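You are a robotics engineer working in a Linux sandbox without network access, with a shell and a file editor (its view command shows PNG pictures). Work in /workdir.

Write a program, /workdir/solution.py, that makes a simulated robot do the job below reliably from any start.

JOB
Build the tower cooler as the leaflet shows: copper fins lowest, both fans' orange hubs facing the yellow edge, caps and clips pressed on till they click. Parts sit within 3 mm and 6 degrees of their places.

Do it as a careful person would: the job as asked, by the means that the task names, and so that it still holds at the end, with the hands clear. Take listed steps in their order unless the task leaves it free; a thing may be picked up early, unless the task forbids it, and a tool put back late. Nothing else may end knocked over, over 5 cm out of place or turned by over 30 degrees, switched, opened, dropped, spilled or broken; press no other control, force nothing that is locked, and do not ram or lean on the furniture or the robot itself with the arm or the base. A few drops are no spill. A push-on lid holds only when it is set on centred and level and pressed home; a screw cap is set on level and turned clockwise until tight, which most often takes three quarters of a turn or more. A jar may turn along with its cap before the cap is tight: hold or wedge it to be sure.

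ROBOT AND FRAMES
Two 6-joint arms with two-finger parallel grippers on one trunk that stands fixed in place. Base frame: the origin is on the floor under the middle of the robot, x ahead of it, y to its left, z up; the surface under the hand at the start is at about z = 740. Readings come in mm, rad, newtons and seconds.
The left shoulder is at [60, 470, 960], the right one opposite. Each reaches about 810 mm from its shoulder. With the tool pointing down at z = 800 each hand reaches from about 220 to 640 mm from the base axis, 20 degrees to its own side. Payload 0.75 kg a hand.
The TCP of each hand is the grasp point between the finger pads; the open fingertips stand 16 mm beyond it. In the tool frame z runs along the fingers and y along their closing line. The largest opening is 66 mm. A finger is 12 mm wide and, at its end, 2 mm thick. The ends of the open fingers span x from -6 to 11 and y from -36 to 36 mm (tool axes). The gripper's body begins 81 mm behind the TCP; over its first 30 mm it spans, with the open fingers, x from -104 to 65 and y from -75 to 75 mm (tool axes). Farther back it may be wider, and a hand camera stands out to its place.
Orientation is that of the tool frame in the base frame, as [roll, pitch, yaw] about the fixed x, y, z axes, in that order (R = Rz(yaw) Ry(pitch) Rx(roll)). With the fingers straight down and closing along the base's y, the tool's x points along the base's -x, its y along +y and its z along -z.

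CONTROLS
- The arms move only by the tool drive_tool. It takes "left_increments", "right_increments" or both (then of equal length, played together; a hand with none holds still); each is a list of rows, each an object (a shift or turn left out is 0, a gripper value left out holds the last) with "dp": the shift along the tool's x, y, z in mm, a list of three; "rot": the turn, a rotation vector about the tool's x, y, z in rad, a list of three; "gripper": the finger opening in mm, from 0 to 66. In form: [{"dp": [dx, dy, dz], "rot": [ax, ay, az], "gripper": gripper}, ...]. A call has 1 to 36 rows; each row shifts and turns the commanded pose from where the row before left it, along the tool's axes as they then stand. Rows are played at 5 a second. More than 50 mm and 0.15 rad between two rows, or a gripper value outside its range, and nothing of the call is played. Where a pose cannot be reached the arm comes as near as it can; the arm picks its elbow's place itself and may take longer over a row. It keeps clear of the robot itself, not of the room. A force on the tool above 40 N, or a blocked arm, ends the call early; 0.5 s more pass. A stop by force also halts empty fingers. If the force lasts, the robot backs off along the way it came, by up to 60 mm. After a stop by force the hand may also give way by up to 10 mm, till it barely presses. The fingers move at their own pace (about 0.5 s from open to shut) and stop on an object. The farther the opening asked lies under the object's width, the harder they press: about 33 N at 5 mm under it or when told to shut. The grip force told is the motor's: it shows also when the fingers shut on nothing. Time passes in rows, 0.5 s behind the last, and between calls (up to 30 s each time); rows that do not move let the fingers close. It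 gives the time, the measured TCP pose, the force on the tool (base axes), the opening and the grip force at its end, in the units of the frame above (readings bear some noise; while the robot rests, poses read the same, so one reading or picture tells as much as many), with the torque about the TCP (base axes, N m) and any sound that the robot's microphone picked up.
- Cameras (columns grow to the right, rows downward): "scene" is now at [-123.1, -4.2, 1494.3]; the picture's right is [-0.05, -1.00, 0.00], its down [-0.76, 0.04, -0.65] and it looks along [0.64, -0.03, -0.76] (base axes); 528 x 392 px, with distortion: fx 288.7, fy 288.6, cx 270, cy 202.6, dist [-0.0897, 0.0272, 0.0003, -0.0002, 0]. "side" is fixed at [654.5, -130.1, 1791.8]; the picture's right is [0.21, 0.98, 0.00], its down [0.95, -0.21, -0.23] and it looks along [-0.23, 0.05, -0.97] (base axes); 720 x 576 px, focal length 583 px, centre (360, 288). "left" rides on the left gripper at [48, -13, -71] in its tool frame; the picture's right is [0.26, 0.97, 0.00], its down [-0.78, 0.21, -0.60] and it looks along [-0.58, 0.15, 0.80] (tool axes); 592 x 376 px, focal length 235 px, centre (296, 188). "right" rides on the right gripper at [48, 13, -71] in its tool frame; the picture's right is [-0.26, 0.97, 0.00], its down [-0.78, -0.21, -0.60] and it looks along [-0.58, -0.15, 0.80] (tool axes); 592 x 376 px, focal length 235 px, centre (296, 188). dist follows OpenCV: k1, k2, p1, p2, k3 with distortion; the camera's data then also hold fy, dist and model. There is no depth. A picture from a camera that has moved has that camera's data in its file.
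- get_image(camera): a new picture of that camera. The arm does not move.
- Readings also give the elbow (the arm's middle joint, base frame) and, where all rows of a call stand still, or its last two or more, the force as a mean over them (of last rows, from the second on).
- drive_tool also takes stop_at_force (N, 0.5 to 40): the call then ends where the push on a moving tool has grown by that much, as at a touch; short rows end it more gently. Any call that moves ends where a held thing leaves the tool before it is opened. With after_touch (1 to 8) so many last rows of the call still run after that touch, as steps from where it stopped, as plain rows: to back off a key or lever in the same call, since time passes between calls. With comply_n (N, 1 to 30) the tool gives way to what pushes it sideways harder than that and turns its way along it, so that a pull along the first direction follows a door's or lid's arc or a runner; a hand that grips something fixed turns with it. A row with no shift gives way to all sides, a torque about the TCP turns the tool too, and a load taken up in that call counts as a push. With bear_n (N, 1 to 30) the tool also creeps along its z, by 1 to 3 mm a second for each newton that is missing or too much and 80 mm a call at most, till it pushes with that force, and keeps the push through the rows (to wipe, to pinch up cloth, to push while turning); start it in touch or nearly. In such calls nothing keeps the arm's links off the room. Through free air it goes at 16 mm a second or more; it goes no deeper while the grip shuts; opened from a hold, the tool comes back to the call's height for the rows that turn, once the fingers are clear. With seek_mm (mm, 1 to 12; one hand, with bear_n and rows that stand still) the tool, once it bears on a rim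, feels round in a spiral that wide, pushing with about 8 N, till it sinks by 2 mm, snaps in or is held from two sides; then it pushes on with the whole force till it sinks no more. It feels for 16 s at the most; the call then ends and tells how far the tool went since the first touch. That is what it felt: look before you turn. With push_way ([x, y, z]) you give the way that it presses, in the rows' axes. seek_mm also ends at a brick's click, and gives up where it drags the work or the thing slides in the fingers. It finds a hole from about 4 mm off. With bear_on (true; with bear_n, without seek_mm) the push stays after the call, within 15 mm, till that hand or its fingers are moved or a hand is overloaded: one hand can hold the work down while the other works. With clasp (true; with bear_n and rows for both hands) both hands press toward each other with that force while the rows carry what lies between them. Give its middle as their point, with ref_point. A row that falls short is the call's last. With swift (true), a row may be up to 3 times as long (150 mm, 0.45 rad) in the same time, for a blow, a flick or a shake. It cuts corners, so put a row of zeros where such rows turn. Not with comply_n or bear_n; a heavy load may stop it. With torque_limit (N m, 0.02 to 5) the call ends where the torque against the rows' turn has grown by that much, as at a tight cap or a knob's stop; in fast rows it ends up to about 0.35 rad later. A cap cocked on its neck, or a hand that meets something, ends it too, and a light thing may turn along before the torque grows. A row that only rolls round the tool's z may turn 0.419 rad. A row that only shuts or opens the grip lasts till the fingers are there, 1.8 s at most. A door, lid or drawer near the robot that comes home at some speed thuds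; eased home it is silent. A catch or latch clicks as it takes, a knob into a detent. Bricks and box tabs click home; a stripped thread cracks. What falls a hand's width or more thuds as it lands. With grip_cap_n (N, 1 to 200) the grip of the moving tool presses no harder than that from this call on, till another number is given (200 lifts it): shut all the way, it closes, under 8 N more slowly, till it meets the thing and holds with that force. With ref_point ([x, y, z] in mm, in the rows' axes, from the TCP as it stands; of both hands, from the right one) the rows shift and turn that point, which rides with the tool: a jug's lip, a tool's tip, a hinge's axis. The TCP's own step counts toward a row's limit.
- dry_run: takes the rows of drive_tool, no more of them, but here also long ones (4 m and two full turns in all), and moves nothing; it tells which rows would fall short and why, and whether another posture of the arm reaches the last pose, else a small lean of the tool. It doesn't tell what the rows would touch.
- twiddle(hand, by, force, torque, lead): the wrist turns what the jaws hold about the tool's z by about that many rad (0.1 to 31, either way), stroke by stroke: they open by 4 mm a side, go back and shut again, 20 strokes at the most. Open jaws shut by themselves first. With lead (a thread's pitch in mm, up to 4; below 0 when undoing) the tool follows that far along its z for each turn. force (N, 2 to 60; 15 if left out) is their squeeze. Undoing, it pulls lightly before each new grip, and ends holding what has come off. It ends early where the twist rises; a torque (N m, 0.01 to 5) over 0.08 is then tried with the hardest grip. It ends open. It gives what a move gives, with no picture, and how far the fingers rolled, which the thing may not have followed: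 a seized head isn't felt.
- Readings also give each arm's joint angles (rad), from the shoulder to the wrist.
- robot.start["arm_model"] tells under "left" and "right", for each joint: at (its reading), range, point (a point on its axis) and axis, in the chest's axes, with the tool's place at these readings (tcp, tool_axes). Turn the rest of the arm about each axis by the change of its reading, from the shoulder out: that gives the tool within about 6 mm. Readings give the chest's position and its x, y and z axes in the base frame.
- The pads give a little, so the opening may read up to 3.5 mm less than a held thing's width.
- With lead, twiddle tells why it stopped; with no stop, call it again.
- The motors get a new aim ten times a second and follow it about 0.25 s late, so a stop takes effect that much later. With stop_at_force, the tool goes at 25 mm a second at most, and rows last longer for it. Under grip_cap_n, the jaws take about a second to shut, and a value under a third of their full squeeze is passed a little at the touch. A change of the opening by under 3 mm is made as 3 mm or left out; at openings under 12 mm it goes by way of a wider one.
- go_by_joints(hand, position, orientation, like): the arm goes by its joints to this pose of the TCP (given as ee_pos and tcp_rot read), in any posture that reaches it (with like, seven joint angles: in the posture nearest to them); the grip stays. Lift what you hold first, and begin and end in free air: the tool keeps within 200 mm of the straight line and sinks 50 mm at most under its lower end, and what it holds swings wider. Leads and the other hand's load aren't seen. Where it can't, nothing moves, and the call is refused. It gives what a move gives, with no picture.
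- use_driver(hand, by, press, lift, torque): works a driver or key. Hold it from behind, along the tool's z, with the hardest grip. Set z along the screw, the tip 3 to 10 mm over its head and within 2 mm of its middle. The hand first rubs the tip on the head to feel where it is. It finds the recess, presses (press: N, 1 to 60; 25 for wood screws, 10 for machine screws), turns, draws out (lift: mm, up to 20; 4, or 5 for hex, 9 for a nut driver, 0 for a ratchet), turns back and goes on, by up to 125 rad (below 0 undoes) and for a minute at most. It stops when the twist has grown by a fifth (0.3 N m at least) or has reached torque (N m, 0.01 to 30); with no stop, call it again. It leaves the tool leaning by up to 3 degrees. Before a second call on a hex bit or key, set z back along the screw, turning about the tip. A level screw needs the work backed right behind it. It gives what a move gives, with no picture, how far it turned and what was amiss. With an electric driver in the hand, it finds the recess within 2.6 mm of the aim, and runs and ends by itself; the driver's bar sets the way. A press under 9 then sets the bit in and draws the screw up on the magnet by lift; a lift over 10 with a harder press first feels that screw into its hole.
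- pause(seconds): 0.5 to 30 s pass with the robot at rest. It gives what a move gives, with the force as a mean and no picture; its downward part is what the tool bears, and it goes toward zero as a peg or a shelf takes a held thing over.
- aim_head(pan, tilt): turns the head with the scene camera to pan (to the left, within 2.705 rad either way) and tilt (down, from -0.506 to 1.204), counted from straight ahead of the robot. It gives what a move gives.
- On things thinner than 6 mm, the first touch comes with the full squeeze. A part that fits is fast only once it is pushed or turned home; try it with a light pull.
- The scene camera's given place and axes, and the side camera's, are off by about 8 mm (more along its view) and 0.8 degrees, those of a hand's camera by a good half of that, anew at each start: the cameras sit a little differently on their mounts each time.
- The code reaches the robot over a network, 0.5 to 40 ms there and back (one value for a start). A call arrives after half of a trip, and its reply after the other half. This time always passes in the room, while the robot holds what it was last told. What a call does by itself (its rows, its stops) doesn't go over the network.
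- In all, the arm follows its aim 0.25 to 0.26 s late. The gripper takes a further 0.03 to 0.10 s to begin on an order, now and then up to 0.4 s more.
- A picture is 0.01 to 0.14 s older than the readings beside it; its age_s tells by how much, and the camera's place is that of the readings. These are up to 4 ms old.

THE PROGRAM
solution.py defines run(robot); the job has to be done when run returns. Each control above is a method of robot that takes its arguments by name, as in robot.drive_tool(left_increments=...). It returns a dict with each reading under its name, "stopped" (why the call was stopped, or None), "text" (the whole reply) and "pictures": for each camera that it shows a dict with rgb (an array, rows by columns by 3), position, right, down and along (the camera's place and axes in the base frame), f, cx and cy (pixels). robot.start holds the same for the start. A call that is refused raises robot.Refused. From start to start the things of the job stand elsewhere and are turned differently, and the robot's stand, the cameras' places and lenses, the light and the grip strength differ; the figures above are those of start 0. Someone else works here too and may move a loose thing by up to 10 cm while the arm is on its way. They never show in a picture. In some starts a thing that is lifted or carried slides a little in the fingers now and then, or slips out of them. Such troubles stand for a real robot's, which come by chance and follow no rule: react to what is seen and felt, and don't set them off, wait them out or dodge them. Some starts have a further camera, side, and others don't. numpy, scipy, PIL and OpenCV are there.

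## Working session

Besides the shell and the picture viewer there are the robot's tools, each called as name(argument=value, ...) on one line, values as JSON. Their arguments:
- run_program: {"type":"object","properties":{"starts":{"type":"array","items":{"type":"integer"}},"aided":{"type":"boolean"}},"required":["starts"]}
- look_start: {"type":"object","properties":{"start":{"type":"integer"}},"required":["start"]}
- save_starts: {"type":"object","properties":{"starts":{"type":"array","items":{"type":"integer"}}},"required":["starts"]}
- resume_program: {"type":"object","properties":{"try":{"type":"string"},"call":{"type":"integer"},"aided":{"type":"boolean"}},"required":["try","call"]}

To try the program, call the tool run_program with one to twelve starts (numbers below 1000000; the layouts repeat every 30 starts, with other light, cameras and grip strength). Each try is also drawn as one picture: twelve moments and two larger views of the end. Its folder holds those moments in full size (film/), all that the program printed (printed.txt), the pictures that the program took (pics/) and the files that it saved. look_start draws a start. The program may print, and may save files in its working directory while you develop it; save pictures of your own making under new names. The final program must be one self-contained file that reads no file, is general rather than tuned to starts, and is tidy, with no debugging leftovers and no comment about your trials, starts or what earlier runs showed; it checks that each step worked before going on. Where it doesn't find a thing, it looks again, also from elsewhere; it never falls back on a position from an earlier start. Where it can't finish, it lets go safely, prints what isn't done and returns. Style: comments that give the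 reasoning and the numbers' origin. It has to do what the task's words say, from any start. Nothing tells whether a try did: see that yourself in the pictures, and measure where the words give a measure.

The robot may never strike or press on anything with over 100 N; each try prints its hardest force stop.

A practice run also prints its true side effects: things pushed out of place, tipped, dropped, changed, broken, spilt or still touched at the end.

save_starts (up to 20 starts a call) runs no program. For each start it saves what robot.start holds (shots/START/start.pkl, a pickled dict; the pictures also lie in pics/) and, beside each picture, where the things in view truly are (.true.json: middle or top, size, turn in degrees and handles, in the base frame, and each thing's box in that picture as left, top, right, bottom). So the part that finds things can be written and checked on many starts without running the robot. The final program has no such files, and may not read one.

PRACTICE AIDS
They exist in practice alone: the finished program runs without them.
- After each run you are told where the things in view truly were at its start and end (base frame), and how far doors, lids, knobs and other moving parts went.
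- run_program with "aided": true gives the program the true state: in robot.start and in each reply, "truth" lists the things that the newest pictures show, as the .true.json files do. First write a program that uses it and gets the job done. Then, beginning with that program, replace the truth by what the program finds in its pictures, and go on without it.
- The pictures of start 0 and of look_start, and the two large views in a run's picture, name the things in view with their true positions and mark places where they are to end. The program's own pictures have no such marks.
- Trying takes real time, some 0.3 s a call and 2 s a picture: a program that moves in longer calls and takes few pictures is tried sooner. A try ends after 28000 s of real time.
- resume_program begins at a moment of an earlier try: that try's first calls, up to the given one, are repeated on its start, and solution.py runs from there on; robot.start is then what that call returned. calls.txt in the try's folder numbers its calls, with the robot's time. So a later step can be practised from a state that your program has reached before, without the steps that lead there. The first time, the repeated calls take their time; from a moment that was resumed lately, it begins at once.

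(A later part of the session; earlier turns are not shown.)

run_program(starts=[20,21,22,23,24,25,26,27,28,29,17], aided=true)

```text
start 20: the program ran to its end; ended at 1285 s after 851 calls; force stops 0; side effects: none; picture: runs/048_start20/film.png
truly, at the start (base frame, mm): cooler core middle [518.0, -21.0, 796.0], turned 170.0 degrees; fan cradle middle [532.0, -192.0, 751.0], turned 93.0 degrees; copper fin pack middle [420.0, 160.0, 759.0], turned -111.0 degrees; copper fin pack middle [529.0, 234.0, 759.0], turned -111.0 degrees; aluminium fin pack middle [389.0, 288.0, 759.0], turned -111.0 degrees; aluminium fin pack middle [490.0, 133.0, 759.0], turned -111.0 degrees; aluminium fin pack middle [350.0, 187.0, 759.0], turned -111.0 degrees; aluminium fin pack middle [459.0, 261.0, 759.0], turned -111.0 degrees; top cover middle [361.0, -113.0, 744.0], turned 162.0 degrees; cooler fan middle [585.0, -313.0, 780.0], turned -18.0 degrees; cooler fan middle [581.0, -442.0, 780.0], turned -12.0 degrees; pipe cap middle [465.0, -111.0, 746.0], turned -8.0 degrees; pipe cap middle [676.0, -270.0, 746.0], turned -106.0 degrees; pipe cap middle [344.0, -404.0, 746.0], turned 33.0 degrees; pipe cap middle [464.0, -430.0, 746.0], turned -139.0 degrees; fan clip middle [309.0, -328.0, 746.0], turned -155.0 degrees
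truly, at the end (base frame, mm): cooler core middle [352.0, -3.0, 796.0], turned 169.0 degrees; fan cradle middle [352.0, -3.0, 779.0], turned -11.0 degrees; copper fin pack middle [352.0, -4.0, 788.0], turned -11.0 degrees; copper fin pack middle [352.0, -4.0, 797.0], turned -11.0 degrees; aluminium fin pack middle [352.0, -3.0, 822.0], turned -11.0 degrees; aluminium fin pack middle [352.0, -3.0, 814.0], turned -11.0 degrees; aluminium fin pack middle [352.0, -4.0, 805.0], turned -11.0 degrees; aluminium fin pack middle [352.0, -3.0, 830.0], turned -11.0 degrees; top cover middle [352.0, -3.0, 839.0], turned 169.0 degrees; cooler fan middle [359.0, 31.0, 817.0], turned 169.0 degrees; cooler fan middle [345.0, -37.0, 817.0], turned 169.0 degrees; pipe cap middle [333.0, -12.0, 850.0], turned 64.0 degrees; pipe cap middle [366.0, -18.0, 850.0], turned -36.0 degrees; pipe cap middle [371.0, 5.0, 850.0], turned 84.0 degrees; pipe cap middle [337.0, 12.0, 850.0], turned -79.0 degrees; fan clip middle [318.0, 3.0, 856.0], turned -12.0 degrees
108 Once more, as the core is not where it was.
190 DROP cradle [ 528. -191.  876.]
191 Once more, as the cradle was let fall.
209 Once more, as the right arm stopped in row 6 (right hand): the held thing left the tool.
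410 DROP cover [ 358. -111.  819.]
411 Once more, as the cover was let fall.
454 Once more, as the right arm stopped in row 5 (right hand): the held thing left the tool.
496 DROP cap [ 460. -108.  844.]
497 Once more, as the cap was let fall.
531 Once more, as the cap lies otherwise than it seemed.
645 DROP fan [ 568. -281.  880.]
646 Once more, as the fan was let fall.
797 DROP clip [ 322. -292.  889.]
798 Once more, as the clip was let fall.
851 built 16 cpu 120

start 21: the program ran to its end; ended at 1705 s after 1073 calls; force stops 0; side effects: none; picture: runs/048_start21/film.png
truly, at the start (base frame, mm): cooler core middle [512.0, 26.0, 796.0], turned -74.0 degrees; fan cradle middle [462.0, -128.0, 751.0], turned 4.0 degrees; copper fin pack middle [508.0, 200.0, 759.0], turned -103.0 degrees; copper fin pack middle [605.0, 289.0, 759.0], turned -103.0 degrees; aluminium fin pack middle [459.0, 322.0, 759.0], turned -103.0 degrees; aluminium fin pack middle [581.0, 184.0, 759.0], turned -103.0 degrees; aluminium fin pack middle [435.0, 217.0, 759.0], turned -103.0 degrees; aluminium fin pack middle [532.0, 306.0, 759.0], turned -103.0 degrees; top cover middle [595.0, -173.0, 744.0], turned -8.0 degrees; cooler fan middle [603.0, -257.0, 780.0], turned 41.0 degrees; cooler fan middle [701.0, -300.0, 780.0], turned -156.0 degrees; pipe cap middle [409.0, -49.0, 746.0], turned -126.0 degrees; pipe cap middle [313.0, -107.0, 746.0], turned -12.0 degrees; pipe cap middle [631.0, -120.0, 746.0], turned 91.0 degrees; pipe cap middle [534.0, -276.0, 746.0], turned -143.0 degrees; fan clip middle [597.0, -387.0, 746.0], turned -165.0 degrees
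truly, at the end (base frame, mm): cooler core middle [343.0, -5.0, 796.0], turned -55.0 degrees; fan cradle middle [344.0, -4.0, 779.0], turned 125.0 degrees; copper fin pack middle [344.0, -5.0, 788.0], turned -55.0 degrees; copper fin pack middle [344.0, -5.0, 797.0], turned -55.0 degrees; aluminium fin pack middle [264.0, -58.0, 744.0], turned -143.0 degrees; aluminium fin pack middle [343.0, -4.0, 822.0], turned -55.0 degrees; aluminium fin pack middle [344.0, -5.0, 805.0], turned -55.0 degrees; aluminium fin pack middle [344.0, -5.0, 814.0], turned -55.0 degrees; top cover middle [343.0, -4.0, 830.0], turned 125.0 degrees; cooler fan middle [314.0, -25.0, 817.0], turned -55.0 degrees; cooler fan middle [372.0, 16.0, 817.0], turned -110.0 degrees; pipe cap middle [343.0, 16.0, 850.0], turned -179.0 degrees; pipe cap middle [343.0, -26.0, 850.0], turned 31.0 degrees; pipe cap middle [363.0, -12.0, 850.0], turned 115.0 degrees; pipe cap middle [324.0, 2.0, 850.0], turned -94.0 degrees; fan clip middle [363.0, -33.0, 856.0], turned -55.0 degrees
221 DROP cradle [ 461. -136.  817.]
222 Once more, as the cradle was let fall.
360 DROP aluminium [534. 299. 803.]
361 Once more, as the aluminium was let fall.
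512 Once more, as the fingers missed the aluminium.
599 DROP cap [ 438. -131.  879.]
600 Once more, as the cap was let fall.
716 Once more, as the cap does not go onto its rod.
736 Once more, as the right arm stopped in row 8 (right hand): the held thing left the tool.
878 DROP fan [ 609. -235.  883.]
879 Once more, as the fan was let fall.
995 DROP clip [ 605. -392.  796.]
996 Once more, as the clip was let fall.
1073 built 16 cpu 181

start 22: the program ran to its end; ended at 1318 s after 904 calls; force stops 0; side effects: none; picture: runs/048_start22/film.png
truly, at the start (base frame, mm): cooler core middle [537.0, 32.0, 796.0], turned -90.0 degrees; fan cradle middle [476.0, -117.0, 751.0], turned 151.0 degrees; copper fin pack middle [523.0, 202.0, 759.0], turned -95.0 degrees; copper fin pack middle [608.0, 302.0, 759.0], turned -95.0 degrees; aluminium fin pack middle [458.0, 316.0, 759.0], turned -95.0 degrees; aluminium fin pack middle [597.0, 195.0, 759.0], turned -95.0 degrees; aluminium fin pack middle [448.0, 209.0, 759.0], turned -95.0 degrees; aluminium fin pack middle [533.0, 309.0, 759.0], turned -95.0 degrees; top cover middle [602.0, -87.0, 744.0], turned -178.0 degrees; cooler fan middle [430.0, 82.0, 780.0], turned -63.0 degrees; cooler fan middle [634.0, -198.0, 780.0], turned 123.0 degrees; pipe cap middle [462.0, -252.0, 754.0], turned -61.0 degrees; pipe cap middle [446.0, -16.0, 746.0], turned -176.0 degrees; pipe cap middle [370.0, -110.0, 746.0], turned -36.0 degrees; pipe cap middle [593.0, -83.0, 754.0], turned -153.0 degrees; fan clip middle [687.0, -340.0, 746.0], turned -39.0 degrees
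truly, at the end (base frame, mm): cooler core middle [329.0, 14.0, 796.0], turned -80.0 degrees; fan cradle middle [329.0, 14.0, 779.0], turned 100.0 degrees; copper fin pack middle [329.0, 14.0, 788.0], turned -80.0 degrees; copper fin pack middle [328.0, 14.0, 797.0], turned -80.0 degrees; aluminium fin pack middle [328.0, 14.0, 814.0], turned -80.0 degrees; aluminium fin pack middle [328.0, 14.0, 830.0], turned 100.0 degrees; aluminium fin pack middle [328.0, 14.0, 805.0], turned -80.0 degrees; aluminium fin pack middle [328.0, 14.0, 822.0], turned -80.0 degrees; top cover middle [329.0, 14.0, 839.0], turned -80.0 degrees; cooler fan middle [294.0, 7.0, 817.0], turned -80.0 degrees; cooler fan middle [363.0, 20.0, 817.0], turned -79.0 degrees; pipe cap middle [320.0, -5.0, 850.0], turned -39.0 degrees; pipe cap middle [338.0, 33.0, 850.0], turned -95.0 degrees; pipe cap middle [344.0, 0.0, 850.0], turned -22.0 degrees; pipe cap middle [314.0, 29.0, 850.0], turned -116.0 degrees; fan clip middle [335.0, -19.0, 856.0], turned -79.0 degrees
131 DROP cradle [ 500. -141.  880.]
132 Once more, as the cradle was let fall.
285 Once more, as the cradle is not where it was.
487 DROP cover [494. -26. 885.]
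488 Once more, as the cover was let fall.
599 DROP cap [ 376. -112.  820.]
600 Once more, as the cap was let fall.
643 DROP fan [ 298. -154.  844.]
644 Once more, as the fan was let fall.
789 DROP clip [ 319. -285.  885.]
790 Once more, as the clip was let fall.
904 built 16 cpu 121

start 23: the program ran to its end; ended at 1695 s after 1077 calls; force stops 0; side effects: none; picture: runs/048_start23/film.png
truly, at the start (base frame, mm): cooler core middle [560.0, -25.0, 796.0], turned -1.0 degrees; fan cradle middle [481.0, -173.0, 751.0], turned -17.0 degrees; copper fin pack middle [428.0, 157.0, 759.0], turned -91.0 degrees; copper fin pack middle [504.0, 265.0, 759.0], turned -91.0 degrees; aluminium fin pack middle [354.0, 266.0, 759.0], turned -91.0 degrees; aluminium fin pack middle [503.0, 157.0, 759.0], turned -91.0 degrees; aluminium fin pack middle [353.0, 158.0, 759.0], turned -91.0 degrees; aluminium fin pack middle [429.0, 265.0, 759.0], turned -91.0 degrees; top cover middle [274.0, -138.0, 744.0], turned 54.0 degrees; cooler fan middle [275.0, -287.0, 780.0], turned -116.0 degrees; cooler fan middle [638.0, -430.0, 780.0], turned 133.0 degrees; pipe cap middle [286.0, -421.0, 746.0], turned 154.0 degrees; pipe cap middle [561.0, -271.0, 746.0], turned -43.0 degrees; pipe cap middle [684.0, -337.0, 746.0], turned 0.0 degrees; pipe cap middle [517.0, -404.0, 746.0], turned 32.0 degrees; fan clip middle [393.0, -24.0, 746.0], turned 80.0 degrees
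truly, at the end (base frame, mm): cooler core middle [332.0, -6.0, 796.0], turned 0.0 degrees; fan cradle middle [333.0, -6.0, 779.0], turned 0.0 degrees; copper fin pack middle [333.0, -6.0, 797.0], turned 0.0 degrees; copper fin pack middle [333.0, -6.0, 788.0], turned 0.0 degrees; aluminium fin pack middle [333.0, -6.0, 822.0], turned 0.0 degrees; aluminium fin pack middle [332.0, -6.0, 814.0], turned 0.0 degrees; aluminium fin pack middle [333.0, -6.0, 805.0], turned 0.0 degrees; aluminium fin pack middle [333.0, -6.0, 830.0], turned 0.0 degrees; top cover middle [333.0, -6.0, 839.0], turned 0.0 degrees; cooler fan middle [333.0, -41.0, 817.0], turned 157.0 degrees; cooler fan middle [333.0, 30.0, 817.0], turned 0.0 degrees; pipe cap middle [315.0, -18.0, 850.0], turned -164.0 degrees; pipe cap middle [349.0, -18.0, 850.0], turned -8.0 degrees; pipe cap middle [349.0, 6.0, 850.0], turned 46.0 degrees; pipe cap middle [315.0, 6.0, 850.0], turned 89.0 degrees; fan clip middle [298.0, -6.0, 856.0], turned -180.0 degrees
297 DROP cradle [ 412. -144.  883.]
298 Once more, as the cradle was let fall.
341 DROP copper [405. 122. 880.]
342 Once more, as the copper was let fall.
633 Once more, as the cap does not go onto its rod.
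699 DROP cap [ 575. -171.  885.]
700 Once more, as the cap was let fall.
741 DROP fan [ 325. -181.  896.]
742 Once more, as the fan was let fall.
789 Once more, as the fingers slid off the fan.
973 Once more, as the clip is not where it was.
991 DROP clip [ 331. -129.  889.]
992 Once more, as the clip was let fall.
1077 built 16 cpu 170

start 24: the program ran to its end; ended at 1397 s after 951 calls; force stops 0; side effects: none; picture: runs/048_start24/film.png
truly, at the start (base frame, mm): cooler core middle [452.0, 4.0, 796.0], turned -93.0 degrees; fan cradle middle [412.0, -133.0, 751.0], turned -87.0 degrees; copper fin pack middle [388.0, 203.0, 759.0], turned -76.0 degrees; copper fin pack middle [434.0, 326.0, 759.0], turned -76.0 degrees; aluminium fin pack middle [289.0, 290.0, 759.0], turned -76.0 degrees; aluminium fin pack middle [460.0, 221.0, 759.0], turned -76.0 degrees; aluminium fin pack middle [315.0, 185.0, 759.0], turned -76.0 degrees; aluminium fin pack middle [361.0, 308.0, 759.0], turned -76.0 degrees; top cover middle [557.0, -33.0, 744.0], turned -93.0 degrees; cooler fan middle [305.0, 17.0, 780.0], turned -139.0 degrees; cooler fan middle [531.0, -146.0, 780.0], turned -23.0 degrees; pipe cap middle [368.0, -224.0, 754.0], turned -165.0 degrees; pipe cap middle [332.0, -58.0, 746.0], turned -164.0 degrees; pipe cap middle [602.0, -310.0, 746.0], turned -112.0 degrees; pipe cap middle [604.0, -95.0, 746.0], turned 13.0 degrees; fan clip middle [536.0, -254.0, 746.0], turned -159.0 degrees
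truly, at the end (base frame, mm): cooler core middle [344.0, 3.0, 796.0], turned -111.0 degrees; fan cradle middle [344.0, 2.0, 779.0], turned -111.0 degrees; copper fin pack middle [344.0, 2.0, 788.0], turned -111.0 degrees; copper fin pack middle [344.0, 2.0, 797.0], turned -111.0 degrees; aluminium fin pack middle [344.0, 2.0, 814.0], turned -111.0 degrees; aluminium fin pack middle [344.0, 2.0, 822.0], turned -111.0 degrees; aluminium fin pack middle [344.0, 2.0, 805.0], turned -111.0 degrees; aluminium fin pack middle [344.0, 3.0, 830.0], turned -111.0 degrees; top cover middle [344.0, 3.0, 839.0], turned -111.0 degrees; cooler fan middle [311.0, 15.0, 817.0], turned -111.0 degrees; cooler fan middle [376.0, -11.0, 817.0], turned -111.0 degrees; pipe cap middle [327.0, -9.0, 850.0], turned -142.0 degrees; pipe cap middle [362.0, 14.0, 850.0], turned 157.0 degrees; pipe cap middle [339.0, 23.0, 850.0], turned -60.0 degrees; pipe cap middle [349.0, -18.0, 850.0], turned 33.0 degrees; fan clip middle [356.0, 34.0, 856.0], turned -111.0 degrees
187 Once more, as the core is not where it was.
315 DROP cradle [ 416. -132.  773.]
316 Once more, as the cradle was let fall.
360 DROP copper [381. 188. 880.]
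361 Once more, as the copper was let fall.
631 DROP cap [510. -34. 882.]
632 Once more, as the cap was let fall.
675 DROP fan [ 272. -142.  793.]
676 Once more, as the fan was let fall.
892 DROP clip [ 423. -294.  903.]
893 Once more, as the clip was let fall.
951 built 16 cpu 125

start 25: the program ran to its end; ended at 1277 s after 833 calls; force stops 0; side effects: none; picture: runs/048_start25/film.png
truly, at the start (base frame, mm): cooler core middle [572.0, 127.0, 796.0], turned -36.0 degrees; fan cradle middle [356.0, -35.0, 751.0], turned 172.0 degrees; copper fin pack middle [451.0, 306.0, 759.0], turned -107.0 degrees; copper fin pack middle [554.0, 388.0, 759.0], turned -107.0 degrees; aluminium fin pack middle [411.0, 431.0, 759.0], turned -107.0 degrees; aluminium fin pack middle [523.0, 284.0, 759.0], turned -107.0 degrees; aluminium fin pack middle [380.0, 328.0, 759.0], turned -107.0 degrees; aluminium fin pack middle [482.0, 409.0, 759.0], turned -107.0 degrees; top cover middle [492.0, -40.0, 744.0], turned -121.0 degrees; cooler fan middle [450.0, 74.0, 780.0], turned -76.0 degrees; cooler fan middle [713.0, -169.0, 780.0], turned 16.0 degrees; pipe cap middle [409.0, -167.0, 754.0], turned 73.0 degrees; pipe cap middle [324.0, 171.0, 746.0], turned -95.0 degrees; pipe cap middle [276.0, -164.0, 746.0], turned 133.0 degrees; pipe cap middle [348.0, 72.0, 746.0], turned -177.0 degrees; fan clip middle [425.0, -288.0, 746.0], turned 82.0 degrees
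truly, at the end (base frame, mm): cooler core middle [482.0, 149.0, 796.0], turned -36.0 degrees; fan cradle middle [481.0, 149.0, 779.0], turned 144.0 degrees; copper fin pack middle [481.0, 149.0, 797.0], turned -36.0 degrees; copper fin pack middle [482.0, 148.0, 788.0], turned 144.0 degrees; aluminium fin pack middle [482.0, 149.0, 805.0], turned 143.0 degrees; aluminium fin pack middle [482.0, 149.0, 830.0], turned -37.0 degrees; aluminium fin pack middle [482.0, 149.0, 822.0], turned -36.0 degrees; aluminium fin pack middle [482.0, 149.0, 814.0], turned 143.0 degrees; top cover middle [482.0, 148.0, 839.0], turned 143.0 degrees; cooler fan middle [460.0, 121.0, 817.0], turned -150.0 degrees; cooler fan middle [502.0, 177.0, 817.0], turned -37.0 degrees; pipe cap middle [503.0, 149.0, 850.0], turned 159.0 degrees; pipe cap middle [461.0, 149.0, 850.0], turned -85.0 degrees; pipe cap middle [475.0, 169.0, 850.0], turned 157.0 degrees; pipe cap middle [489.0, 129.0, 850.0], turned -166.0 degrees; fan clip middle [509.0, 129.0, 856.0], turned -36.0 degrees
62 Once more, as the core is not where it was.
193 DROP copper [451. 312. 836.]
194 Once more, as the copper was let fall.
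437 DROP cap [ 278. -150.  870.]
438 Once more, as the cap was let fall.
529 DROP fan [278. -32. 847.]
530 Once more, as the fan was let fall.
761 DROP clip [ 379. -187.  902.]
762 Once more, as the clip was let fall.
833 built 16 cpu 136

start 26: the program ran to its end; ended at 1200 s after 810 calls; force stops 0; side effects: none; picture: runs/048_start26/film.png
truly, at the start (base frame, mm): cooler core middle [462.0, -34.0, 796.0], turned -93.0 degrees; fan cradle middle [610.0, -23.0, 751.0], turned -3.0 degrees; copper fin pack middle [445.0, 144.0, 759.0], turned -80.0 degrees; copper fin pack middle [500.0, 263.0, 759.0], turned -80.0 degrees; aluminium fin pack middle [352.0, 237.0, 759.0], turned -80.0 degrees; aluminium fin pack middle [519.0, 157.0, 759.0], turned -80.0 degrees; aluminium fin pack middle [371.0, 131.0, 759.0], turned -80.0 degrees; aluminium fin pack middle [426.0, 250.0, 759.0], turned -80.0 degrees; top cover middle [568.0, -398.0, 744.0], turned 132.0 degrees; cooler fan middle [370.0, -172.0, 780.0], turned -12.0 degrees; cooler fan middle [692.0, -295.0, 780.0], turned -123.0 degrees; pipe cap middle [582.0, -180.0, 746.0], turned 66.0 degrees; pipe cap middle [488.0, -190.0, 746.0], turned 174.0 degrees; pipe cap middle [346.0, -426.0, 746.0], turned -6.0 degrees; pipe cap middle [620.0, -178.0, 746.0], turned -5.0 degrees; fan clip middle [288.0, -5.0, 746.0], turned 178.0 degrees
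truly, at the end (base frame, mm): cooler core middle [314.0, 1.0, 796.0], turned -92.0 degrees; fan cradle middle [314.0, 1.0, 779.0], turned 88.0 degrees; copper fin pack middle [315.0, 1.0, 788.0], turned -92.0 degrees; copper fin pack middle [315.0, 1.0, 797.0], turned -92.0 degrees; aluminium fin pack middle [315.0, 1.0, 814.0], turned -92.0 degrees; aluminium fin pack middle [315.0, 1.0, 822.0], turned -92.0 degrees; aluminium fin pack middle [314.0, 1.0, 805.0], turned -92.0 degrees; aluminium fin pack middle [315.0, 1.0, 830.0], turned -92.0 degrees; top cover middle [315.0, 1.0, 839.0], turned -92.0 degrees; cooler fan middle [279.0, 2.0, 817.0], turned -92.0 degrees; cooler fan middle [350.0, 0.0, 817.0], turned 159.0 degrees; pipe cap middle [327.0, 18.0, 850.0], turned 95.0 degrees; pipe cap middle [303.0, 19.0, 850.0], turned -164.0 degrees; pipe cap middle [302.0, -15.0, 850.0], turned 36.0 degrees; pipe cap middle [326.0, -16.0, 850.0], turned 22.0 degrees; fan clip middle [316.0, 35.0, 856.0], turned 88.0 degrees
71 Once more, as the core is not where it was.
93 Once more, as the core is not where it was.
224 DROP cradle [588. -38. 885.]
225 Once more, as the cradle was let fall.
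308 DROP copper [502. 262. 864.]
309 Once more, as the copper was let fall.
499 DROP cap [ 355. -425.  880.]
500 Once more, as the cap was let fall.
642 DROP fan [ 632. -293.  881.]
643 Once more, as the fan was let fall.
696 DROP clip [ 433. -161.  908.]
697 Once more, as the clip was let fall.
810 built 16 cpu 116

start 27: the program ran to its end; ended at 1498 s after 996 calls; force stops 0; side effects: none; picture: runs/048_start27/film.png
truly, at the start (base frame, mm): cooler core middle [546.0, 22.0, 796.0], turned -179.0 degrees; fan cradle middle [453.0, -144.0, 751.0], turned -92.0 degrees; copper fin pack middle [393.0, 164.0, 759.0], turned -97.0 degrees; copper fin pack middle [481.0, 261.0, 759.0], turned -97.0 degrees; aluminium fin pack middle [332.0, 281.0, 759.0], turned -97.0 degrees; aluminium fin pack middle [467.0, 154.0, 759.0], turned -97.0 degrees; aluminium fin pack middle [318.0, 174.0, 759.0], turned -97.0 degrees; aluminium fin pack middle [407.0, 271.0, 759.0], turned -97.0 degrees; top cover middle [389.0, -5.0, 744.0], turned -129.0 degrees; cooler fan middle [578.0, -168.0, 780.0], turned -45.0 degrees; cooler fan middle [587.0, -362.0, 780.0], turned -31.0 degrees; pipe cap middle [290.0, -203.0, 746.0], turned -142.0 degrees; pipe cap middle [375.0, -332.0, 746.0], turned -95.0 degrees; pipe cap middle [651.0, -217.0, 746.0], turned 131.0 degrees; pipe cap middle [598.0, -280.0, 746.0], turned -111.0 degrees; fan clip middle [429.0, -278.0, 754.0], turned 87.0 degrees
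truly, at the end (base frame, mm): cooler core middle [344.0, -4.0, 796.0], turned -161.0 degrees; fan cradle middle [344.0, -4.0, 779.0], turned -161.0 degrees; copper fin pack middle [344.0, -4.0, 788.0], turned 19.0 degrees; copper fin pack middle [344.0, -4.0, 797.0], turned 19.0 degrees; aluminium fin pack middle [344.0, -4.0, 822.0], turned 19.0 degrees; aluminium fin pack middle [344.0, -4.0, 814.0], turned 19.0 degrees; aluminium fin pack middle [344.0, -4.0, 805.0], turned 19.0 degrees; aluminium fin pack middle [344.0, -4.0, 830.0], turned 19.0 degrees; top cover middle [344.0, -4.0, 839.0], turned -161.0 degrees; cooler fan middle [356.0, -37.0, 817.0], turned -161.0 degrees; cooler fan middle [333.0, 30.0, 817.0], turned -161.0 degrees; pipe cap middle [356.0, 13.0, 850.0], turned -123.0 degrees; pipe cap middle [332.0, -21.0, 850.0], turned 139.0 degrees; pipe cap middle [364.0, -10.0, 850.0], turned 144.0 degrees; pipe cap middle [324.0, 2.0, 850.0], turned -63.0 degrees; fan clip middle [312.0, -15.0, 856.0], turned 19.0 degrees
444 DROP aluminium [345. 151. 878.]
445 Once more, as the aluminium was let fall.
526 Once more, as the cap lies otherwise than it seemed.
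591 DROP cap [ 381. -332.  859.]
592 Once more, as the cap was let fall.
604 Once more, as the cap lies otherwise than it seemed.
751 DROP fan [ 476. -135.  884.]
752 Once more, as the fan was let fall.
897 DROP clip [ 311. -350.  832.]
898 Once more, as the clip was let fall.
996 built 16 cpu 147

start 28: the program ran to its end; ended at 902 s after 525 calls; force stops 0; side effects: none; picture: runs/048_start28/film.png
truly, at the start (base frame, mm): cooler core middle [504.0, 59.0, 796.0], turned 71.0 degrees; fan cradle middle [324.0, -60.0, 751.0], turned 131.0 degrees; copper fin pack middle [428.0, 259.0, 759.0], turned -112.0 degrees; copper fin pack middle [537.0, 332.0, 759.0], turned -112.0 degrees; aluminium fin pack middle [398.0, 388.0, 759.0], turned -112.0 degrees; aluminium fin pack middle [497.0, 232.0, 759.0], turned -112.0 degrees; aluminium fin pack middle [358.0, 287.0, 759.0], turned -112.0 degrees; aluminium fin pack middle [468.0, 360.0, 759.0], turned -112.0 degrees; top cover middle [539.0, -97.0, 744.0], turned -104.0 degrees; cooler fan middle [531.0, -236.0, 780.0], turned 44.0 degrees; cooler fan middle [439.0, -99.0, 780.0], turned 114.0 degrees; pipe cap middle [392.0, -330.0, 746.0], turned -159.0 degrees; pipe cap middle [378.0, -264.0, 754.0], turned 44.0 degrees; pipe cap middle [546.0, -97.0, 754.0], turned 17.0 degrees; pipe cap middle [275.0, -170.0, 746.0], turned -145.0 degrees; fan clip middle [679.0, -201.0, 746.0], turned 128.0 degrees
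truly, at the end (base frame, mm): cooler core middle [336.0, 3.0, 796.0], turned 66.0 degrees; fan cradle middle [337.0, 3.0, 779.0], turned 66.0 degrees; copper fin pack middle [337.0, 2.0, 788.0], turned -114.0 degrees; copper fin pack middle [476.0, 179.0, 755.0], turned 158.0 degrees; aluminium fin pack middle [398.0, 388.0, 759.0], turned -112.0 degrees; aluminium fin pack middle [495.0, 223.0, 769.0], turned -113.0 degrees; aluminium fin pack middle [358.0, 287.0, 759.0], turned -112.0 degrees; aluminium fin pack middle [468.0, 360.0, 759.0], turned -112.0 degrees; top cover middle [539.0, -97.0, 744.0], turned -104.0 degrees; cooler fan middle [531.0, -236.0, 780.0], turned 44.0 degrees; cooler fan middle [439.0, -99.0, 780.0], turned 114.0 degrees; pipe cap middle [392.0, -330.0, 746.0], turned -159.0 degrees; pipe cap middle [378.0, -264.0, 754.0], turned 44.0 degrees; pipe cap middle [546.0, -97.0, 754.0], turned 17.0 degrees; pipe cap middle [275.0, -170.0, 746.0], turned -145.0 degrees; fan clip middle [679.0, -201.0, 746.0], turned 128.0 degrees
300 DROP copper [457. 177. 876.]
301 Once more, as the copper was let fall.
310 Once more, as the aluminium is not where it was.
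518 FAIL a aluminium cannot be found
525 built 2 cpu 105

start 29: the program ran to its end; ended at 1228 s after 823 calls; force stops 0; side effects: none; picture: runs/048_start29/film.png
truly, at the start (base frame, mm): cooler core middle [416.0, -22.0, 796.0], turned -104.0 degrees; fan cradle middle [428.0, -186.0, 751.0], turned -180.0 degrees; copper fin pack middle [410.0, 150.0, 759.0], turned -83.0 degrees; copper fin pack middle [472.0, 266.0, 759.0], turned -83.0 degrees; aluminium fin pack middle [323.0, 248.0, 759.0], turned -83.0 degrees; aluminium fin pack middle [485.0, 159.0, 759.0], turned -83.0 degrees; aluminium fin pack middle [336.0, 141.0, 759.0], turned -83.0 degrees; aluminium fin pack middle [397.0, 257.0, 759.0], turned -83.0 degrees; top cover middle [560.0, -26.0, 744.0], turned 7.0 degrees; cooler fan middle [523.0, -271.0, 780.0], turned 73.0 degrees; cooler fan middle [527.0, -378.0, 780.0], turned 75.0 degrees; pipe cap middle [444.0, -435.0, 746.0], turned 101.0 degrees; pipe cap middle [535.0, -9.0, 754.0], turned 178.0 degrees; pipe cap middle [533.0, -171.0, 746.0], turned 172.0 degrees; pipe cap middle [545.0, -36.0, 754.0], turned -113.0 degrees; fan clip middle [281.0, -353.0, 746.0], turned -28.0 degrees
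truly, at the end (base frame, mm): cooler core middle [337.0, -2.0, 796.0], turned -104.0 degrees; fan cradle middle [337.0, -2.0, 779.0], turned 76.0 degrees; copper fin pack middle [337.0, -2.0, 788.0], turned -104.0 degrees; copper fin pack middle [337.0, -2.0, 797.0], turned -104.0 degrees; aluminium fin pack middle [337.0, -2.0, 814.0], turned -104.0 degrees; aluminium fin pack middle [337.0, -2.0, 822.0], turned -104.0 degrees; aluminium fin pack middle [337.0, -2.0, 805.0], turned -104.0 degrees; aluminium fin pack middle [337.0, -2.0, 830.0], turned -104.0 degrees; top cover middle [337.0, -2.0, 839.0], turned 76.0 degrees; cooler fan middle [371.0, -10.0, 817.0], turned -104.0 degrees; cooler fan middle [303.0, 6.0, 817.0], turned -104.0 degrees; pipe cap middle [353.0, 11.0, 850.0], turned 164.0 degrees; pipe cap middle [329.0, 17.0, 850.0], turned -166.0 degrees; pipe cap middle [321.0, -16.0, 850.0], turned -156.0 degrees; pipe cap middle [344.0, -22.0, 850.0], turned -98.0 degrees; fan clip middle [345.0, 31.0, 856.0], turned -104.0 degrees
71 Once more, as the cradle is not where it was.
286 DROP aluminium [328. 211. 884.]
287 Once more, as the aluminium was let fall.
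493 DROP cap [ 451. -214.  886.]
494 Once more, as the cap was let fall.
597 DROP fan [ 463. -164.  882.]
598 Once more, as the fan was let fall.
697 DROP clip [ 496. -211.  921.]
698 Once more, as the clip was let fall.
731 Once more, as the clip is not where it was.
823 built 16 cpu 133

start 17: the program ran to its end; ended at 1127 s after 795 calls; force stops 0; side effects: none; picture: runs/048_start17/film.png
truly, at the start (base frame, mm): cooler core middle [500.0, 65.0, 796.0], turned -90.0 degrees; fan cradle middle [448.0, -84.0, 751.0], turned -92.0 degrees; copper fin pack middle [543.0, 245.0, 759.0], turned -97.0 degrees; copper fin pack middle [630.0, 343.0, 759.0], turned -97.0 degrees; aluminium fin pack middle [481.0, 361.0, 759.0], turned -97.0 degrees; aluminium fin pack middle [617.0, 236.0, 759.0], turned -97.0 degrees; aluminium fin pack middle [468.0, 254.0, 759.0], turned -97.0 degrees; aluminium fin pack middle [556.0, 352.0, 759.0], turned -97.0 degrees; top cover middle [614.0, 71.0, 744.0], turned 171.0 degrees; cooler fan middle [447.0, -345.0, 780.0], turned -31.0 degrees; cooler fan middle [370.0, 30.0, 780.0], turned -103.0 degrees; pipe cap middle [555.0, -298.0, 746.0], turned 167.0 degrees; pipe cap middle [599.0, -116.0, 746.0], turned -50.0 degrees; pipe cap middle [399.0, 127.0, 746.0], turned 179.0 degrees; pipe cap middle [617.0, -295.0, 746.0], turned -27.0 degrees; fan clip middle [338.0, -283.0, 749.0], turned 153.0 degrees
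truly, at the end (base frame, mm): cooler core middle [337.0, 8.0, 796.0], turned -100.0 degrees; fan cradle middle [337.0, 8.0, 779.0], turned -100.0 degrees; copper fin pack middle [337.0, 8.0, 788.0], turned -101.0 degrees; copper fin pack middle [337.0, 8.0, 797.0], turned -101.0 degrees; aluminium fin pack middle [337.0, 8.0, 814.0], turned -101.0 degrees; aluminium fin pack middle [337.0, 8.0, 830.0], turned -100.0 degrees; aluminium fin pack middle [337.0, 8.0, 805.0], turned -101.0 degrees; aluminium fin pack middle [337.0, 8.0, 822.0], turned -101.0 degrees; top cover middle [337.0, 8.0, 839.0], turned 80.0 degrees; cooler fan middle [371.0, 2.0, 817.0], turned 80.0 degrees; cooler fan middle [302.0, 14.0, 817.0], turned -100.0 degrees; pipe cap middle [322.0, -6.0, 850.0], turned -153.0 degrees; pipe cap middle [345.0, -10.0, 850.0], turned -23.0 degrees; pipe cap middle [328.0, 27.0, 850.0], turned -159.0 degrees; pipe cap middle [352.0, 23.0, 850.0], turned 12.0 degrees; fan clip middle [343.0, 42.0, 856.0], turned 79.0 degrees
139 Once more, as the core is not where it was.
213 DROP copper [539. 230. 879.]
214 Once more, as the copper was let fall.
232 Once more, as the left arm stopped in row 6 (left hand): the held thing left the tool.
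431 DROP cap [389. 108. 881.]
432 Once more, as the cap was let fall.
606 DROP fan [ 457. -208.  880.]
607 Once more, as the fan was let fall.
663 DROP clip [ 355. -214.  906.]
664 Once more, as the clip was let fall.
795 built 16 cpu 106
```

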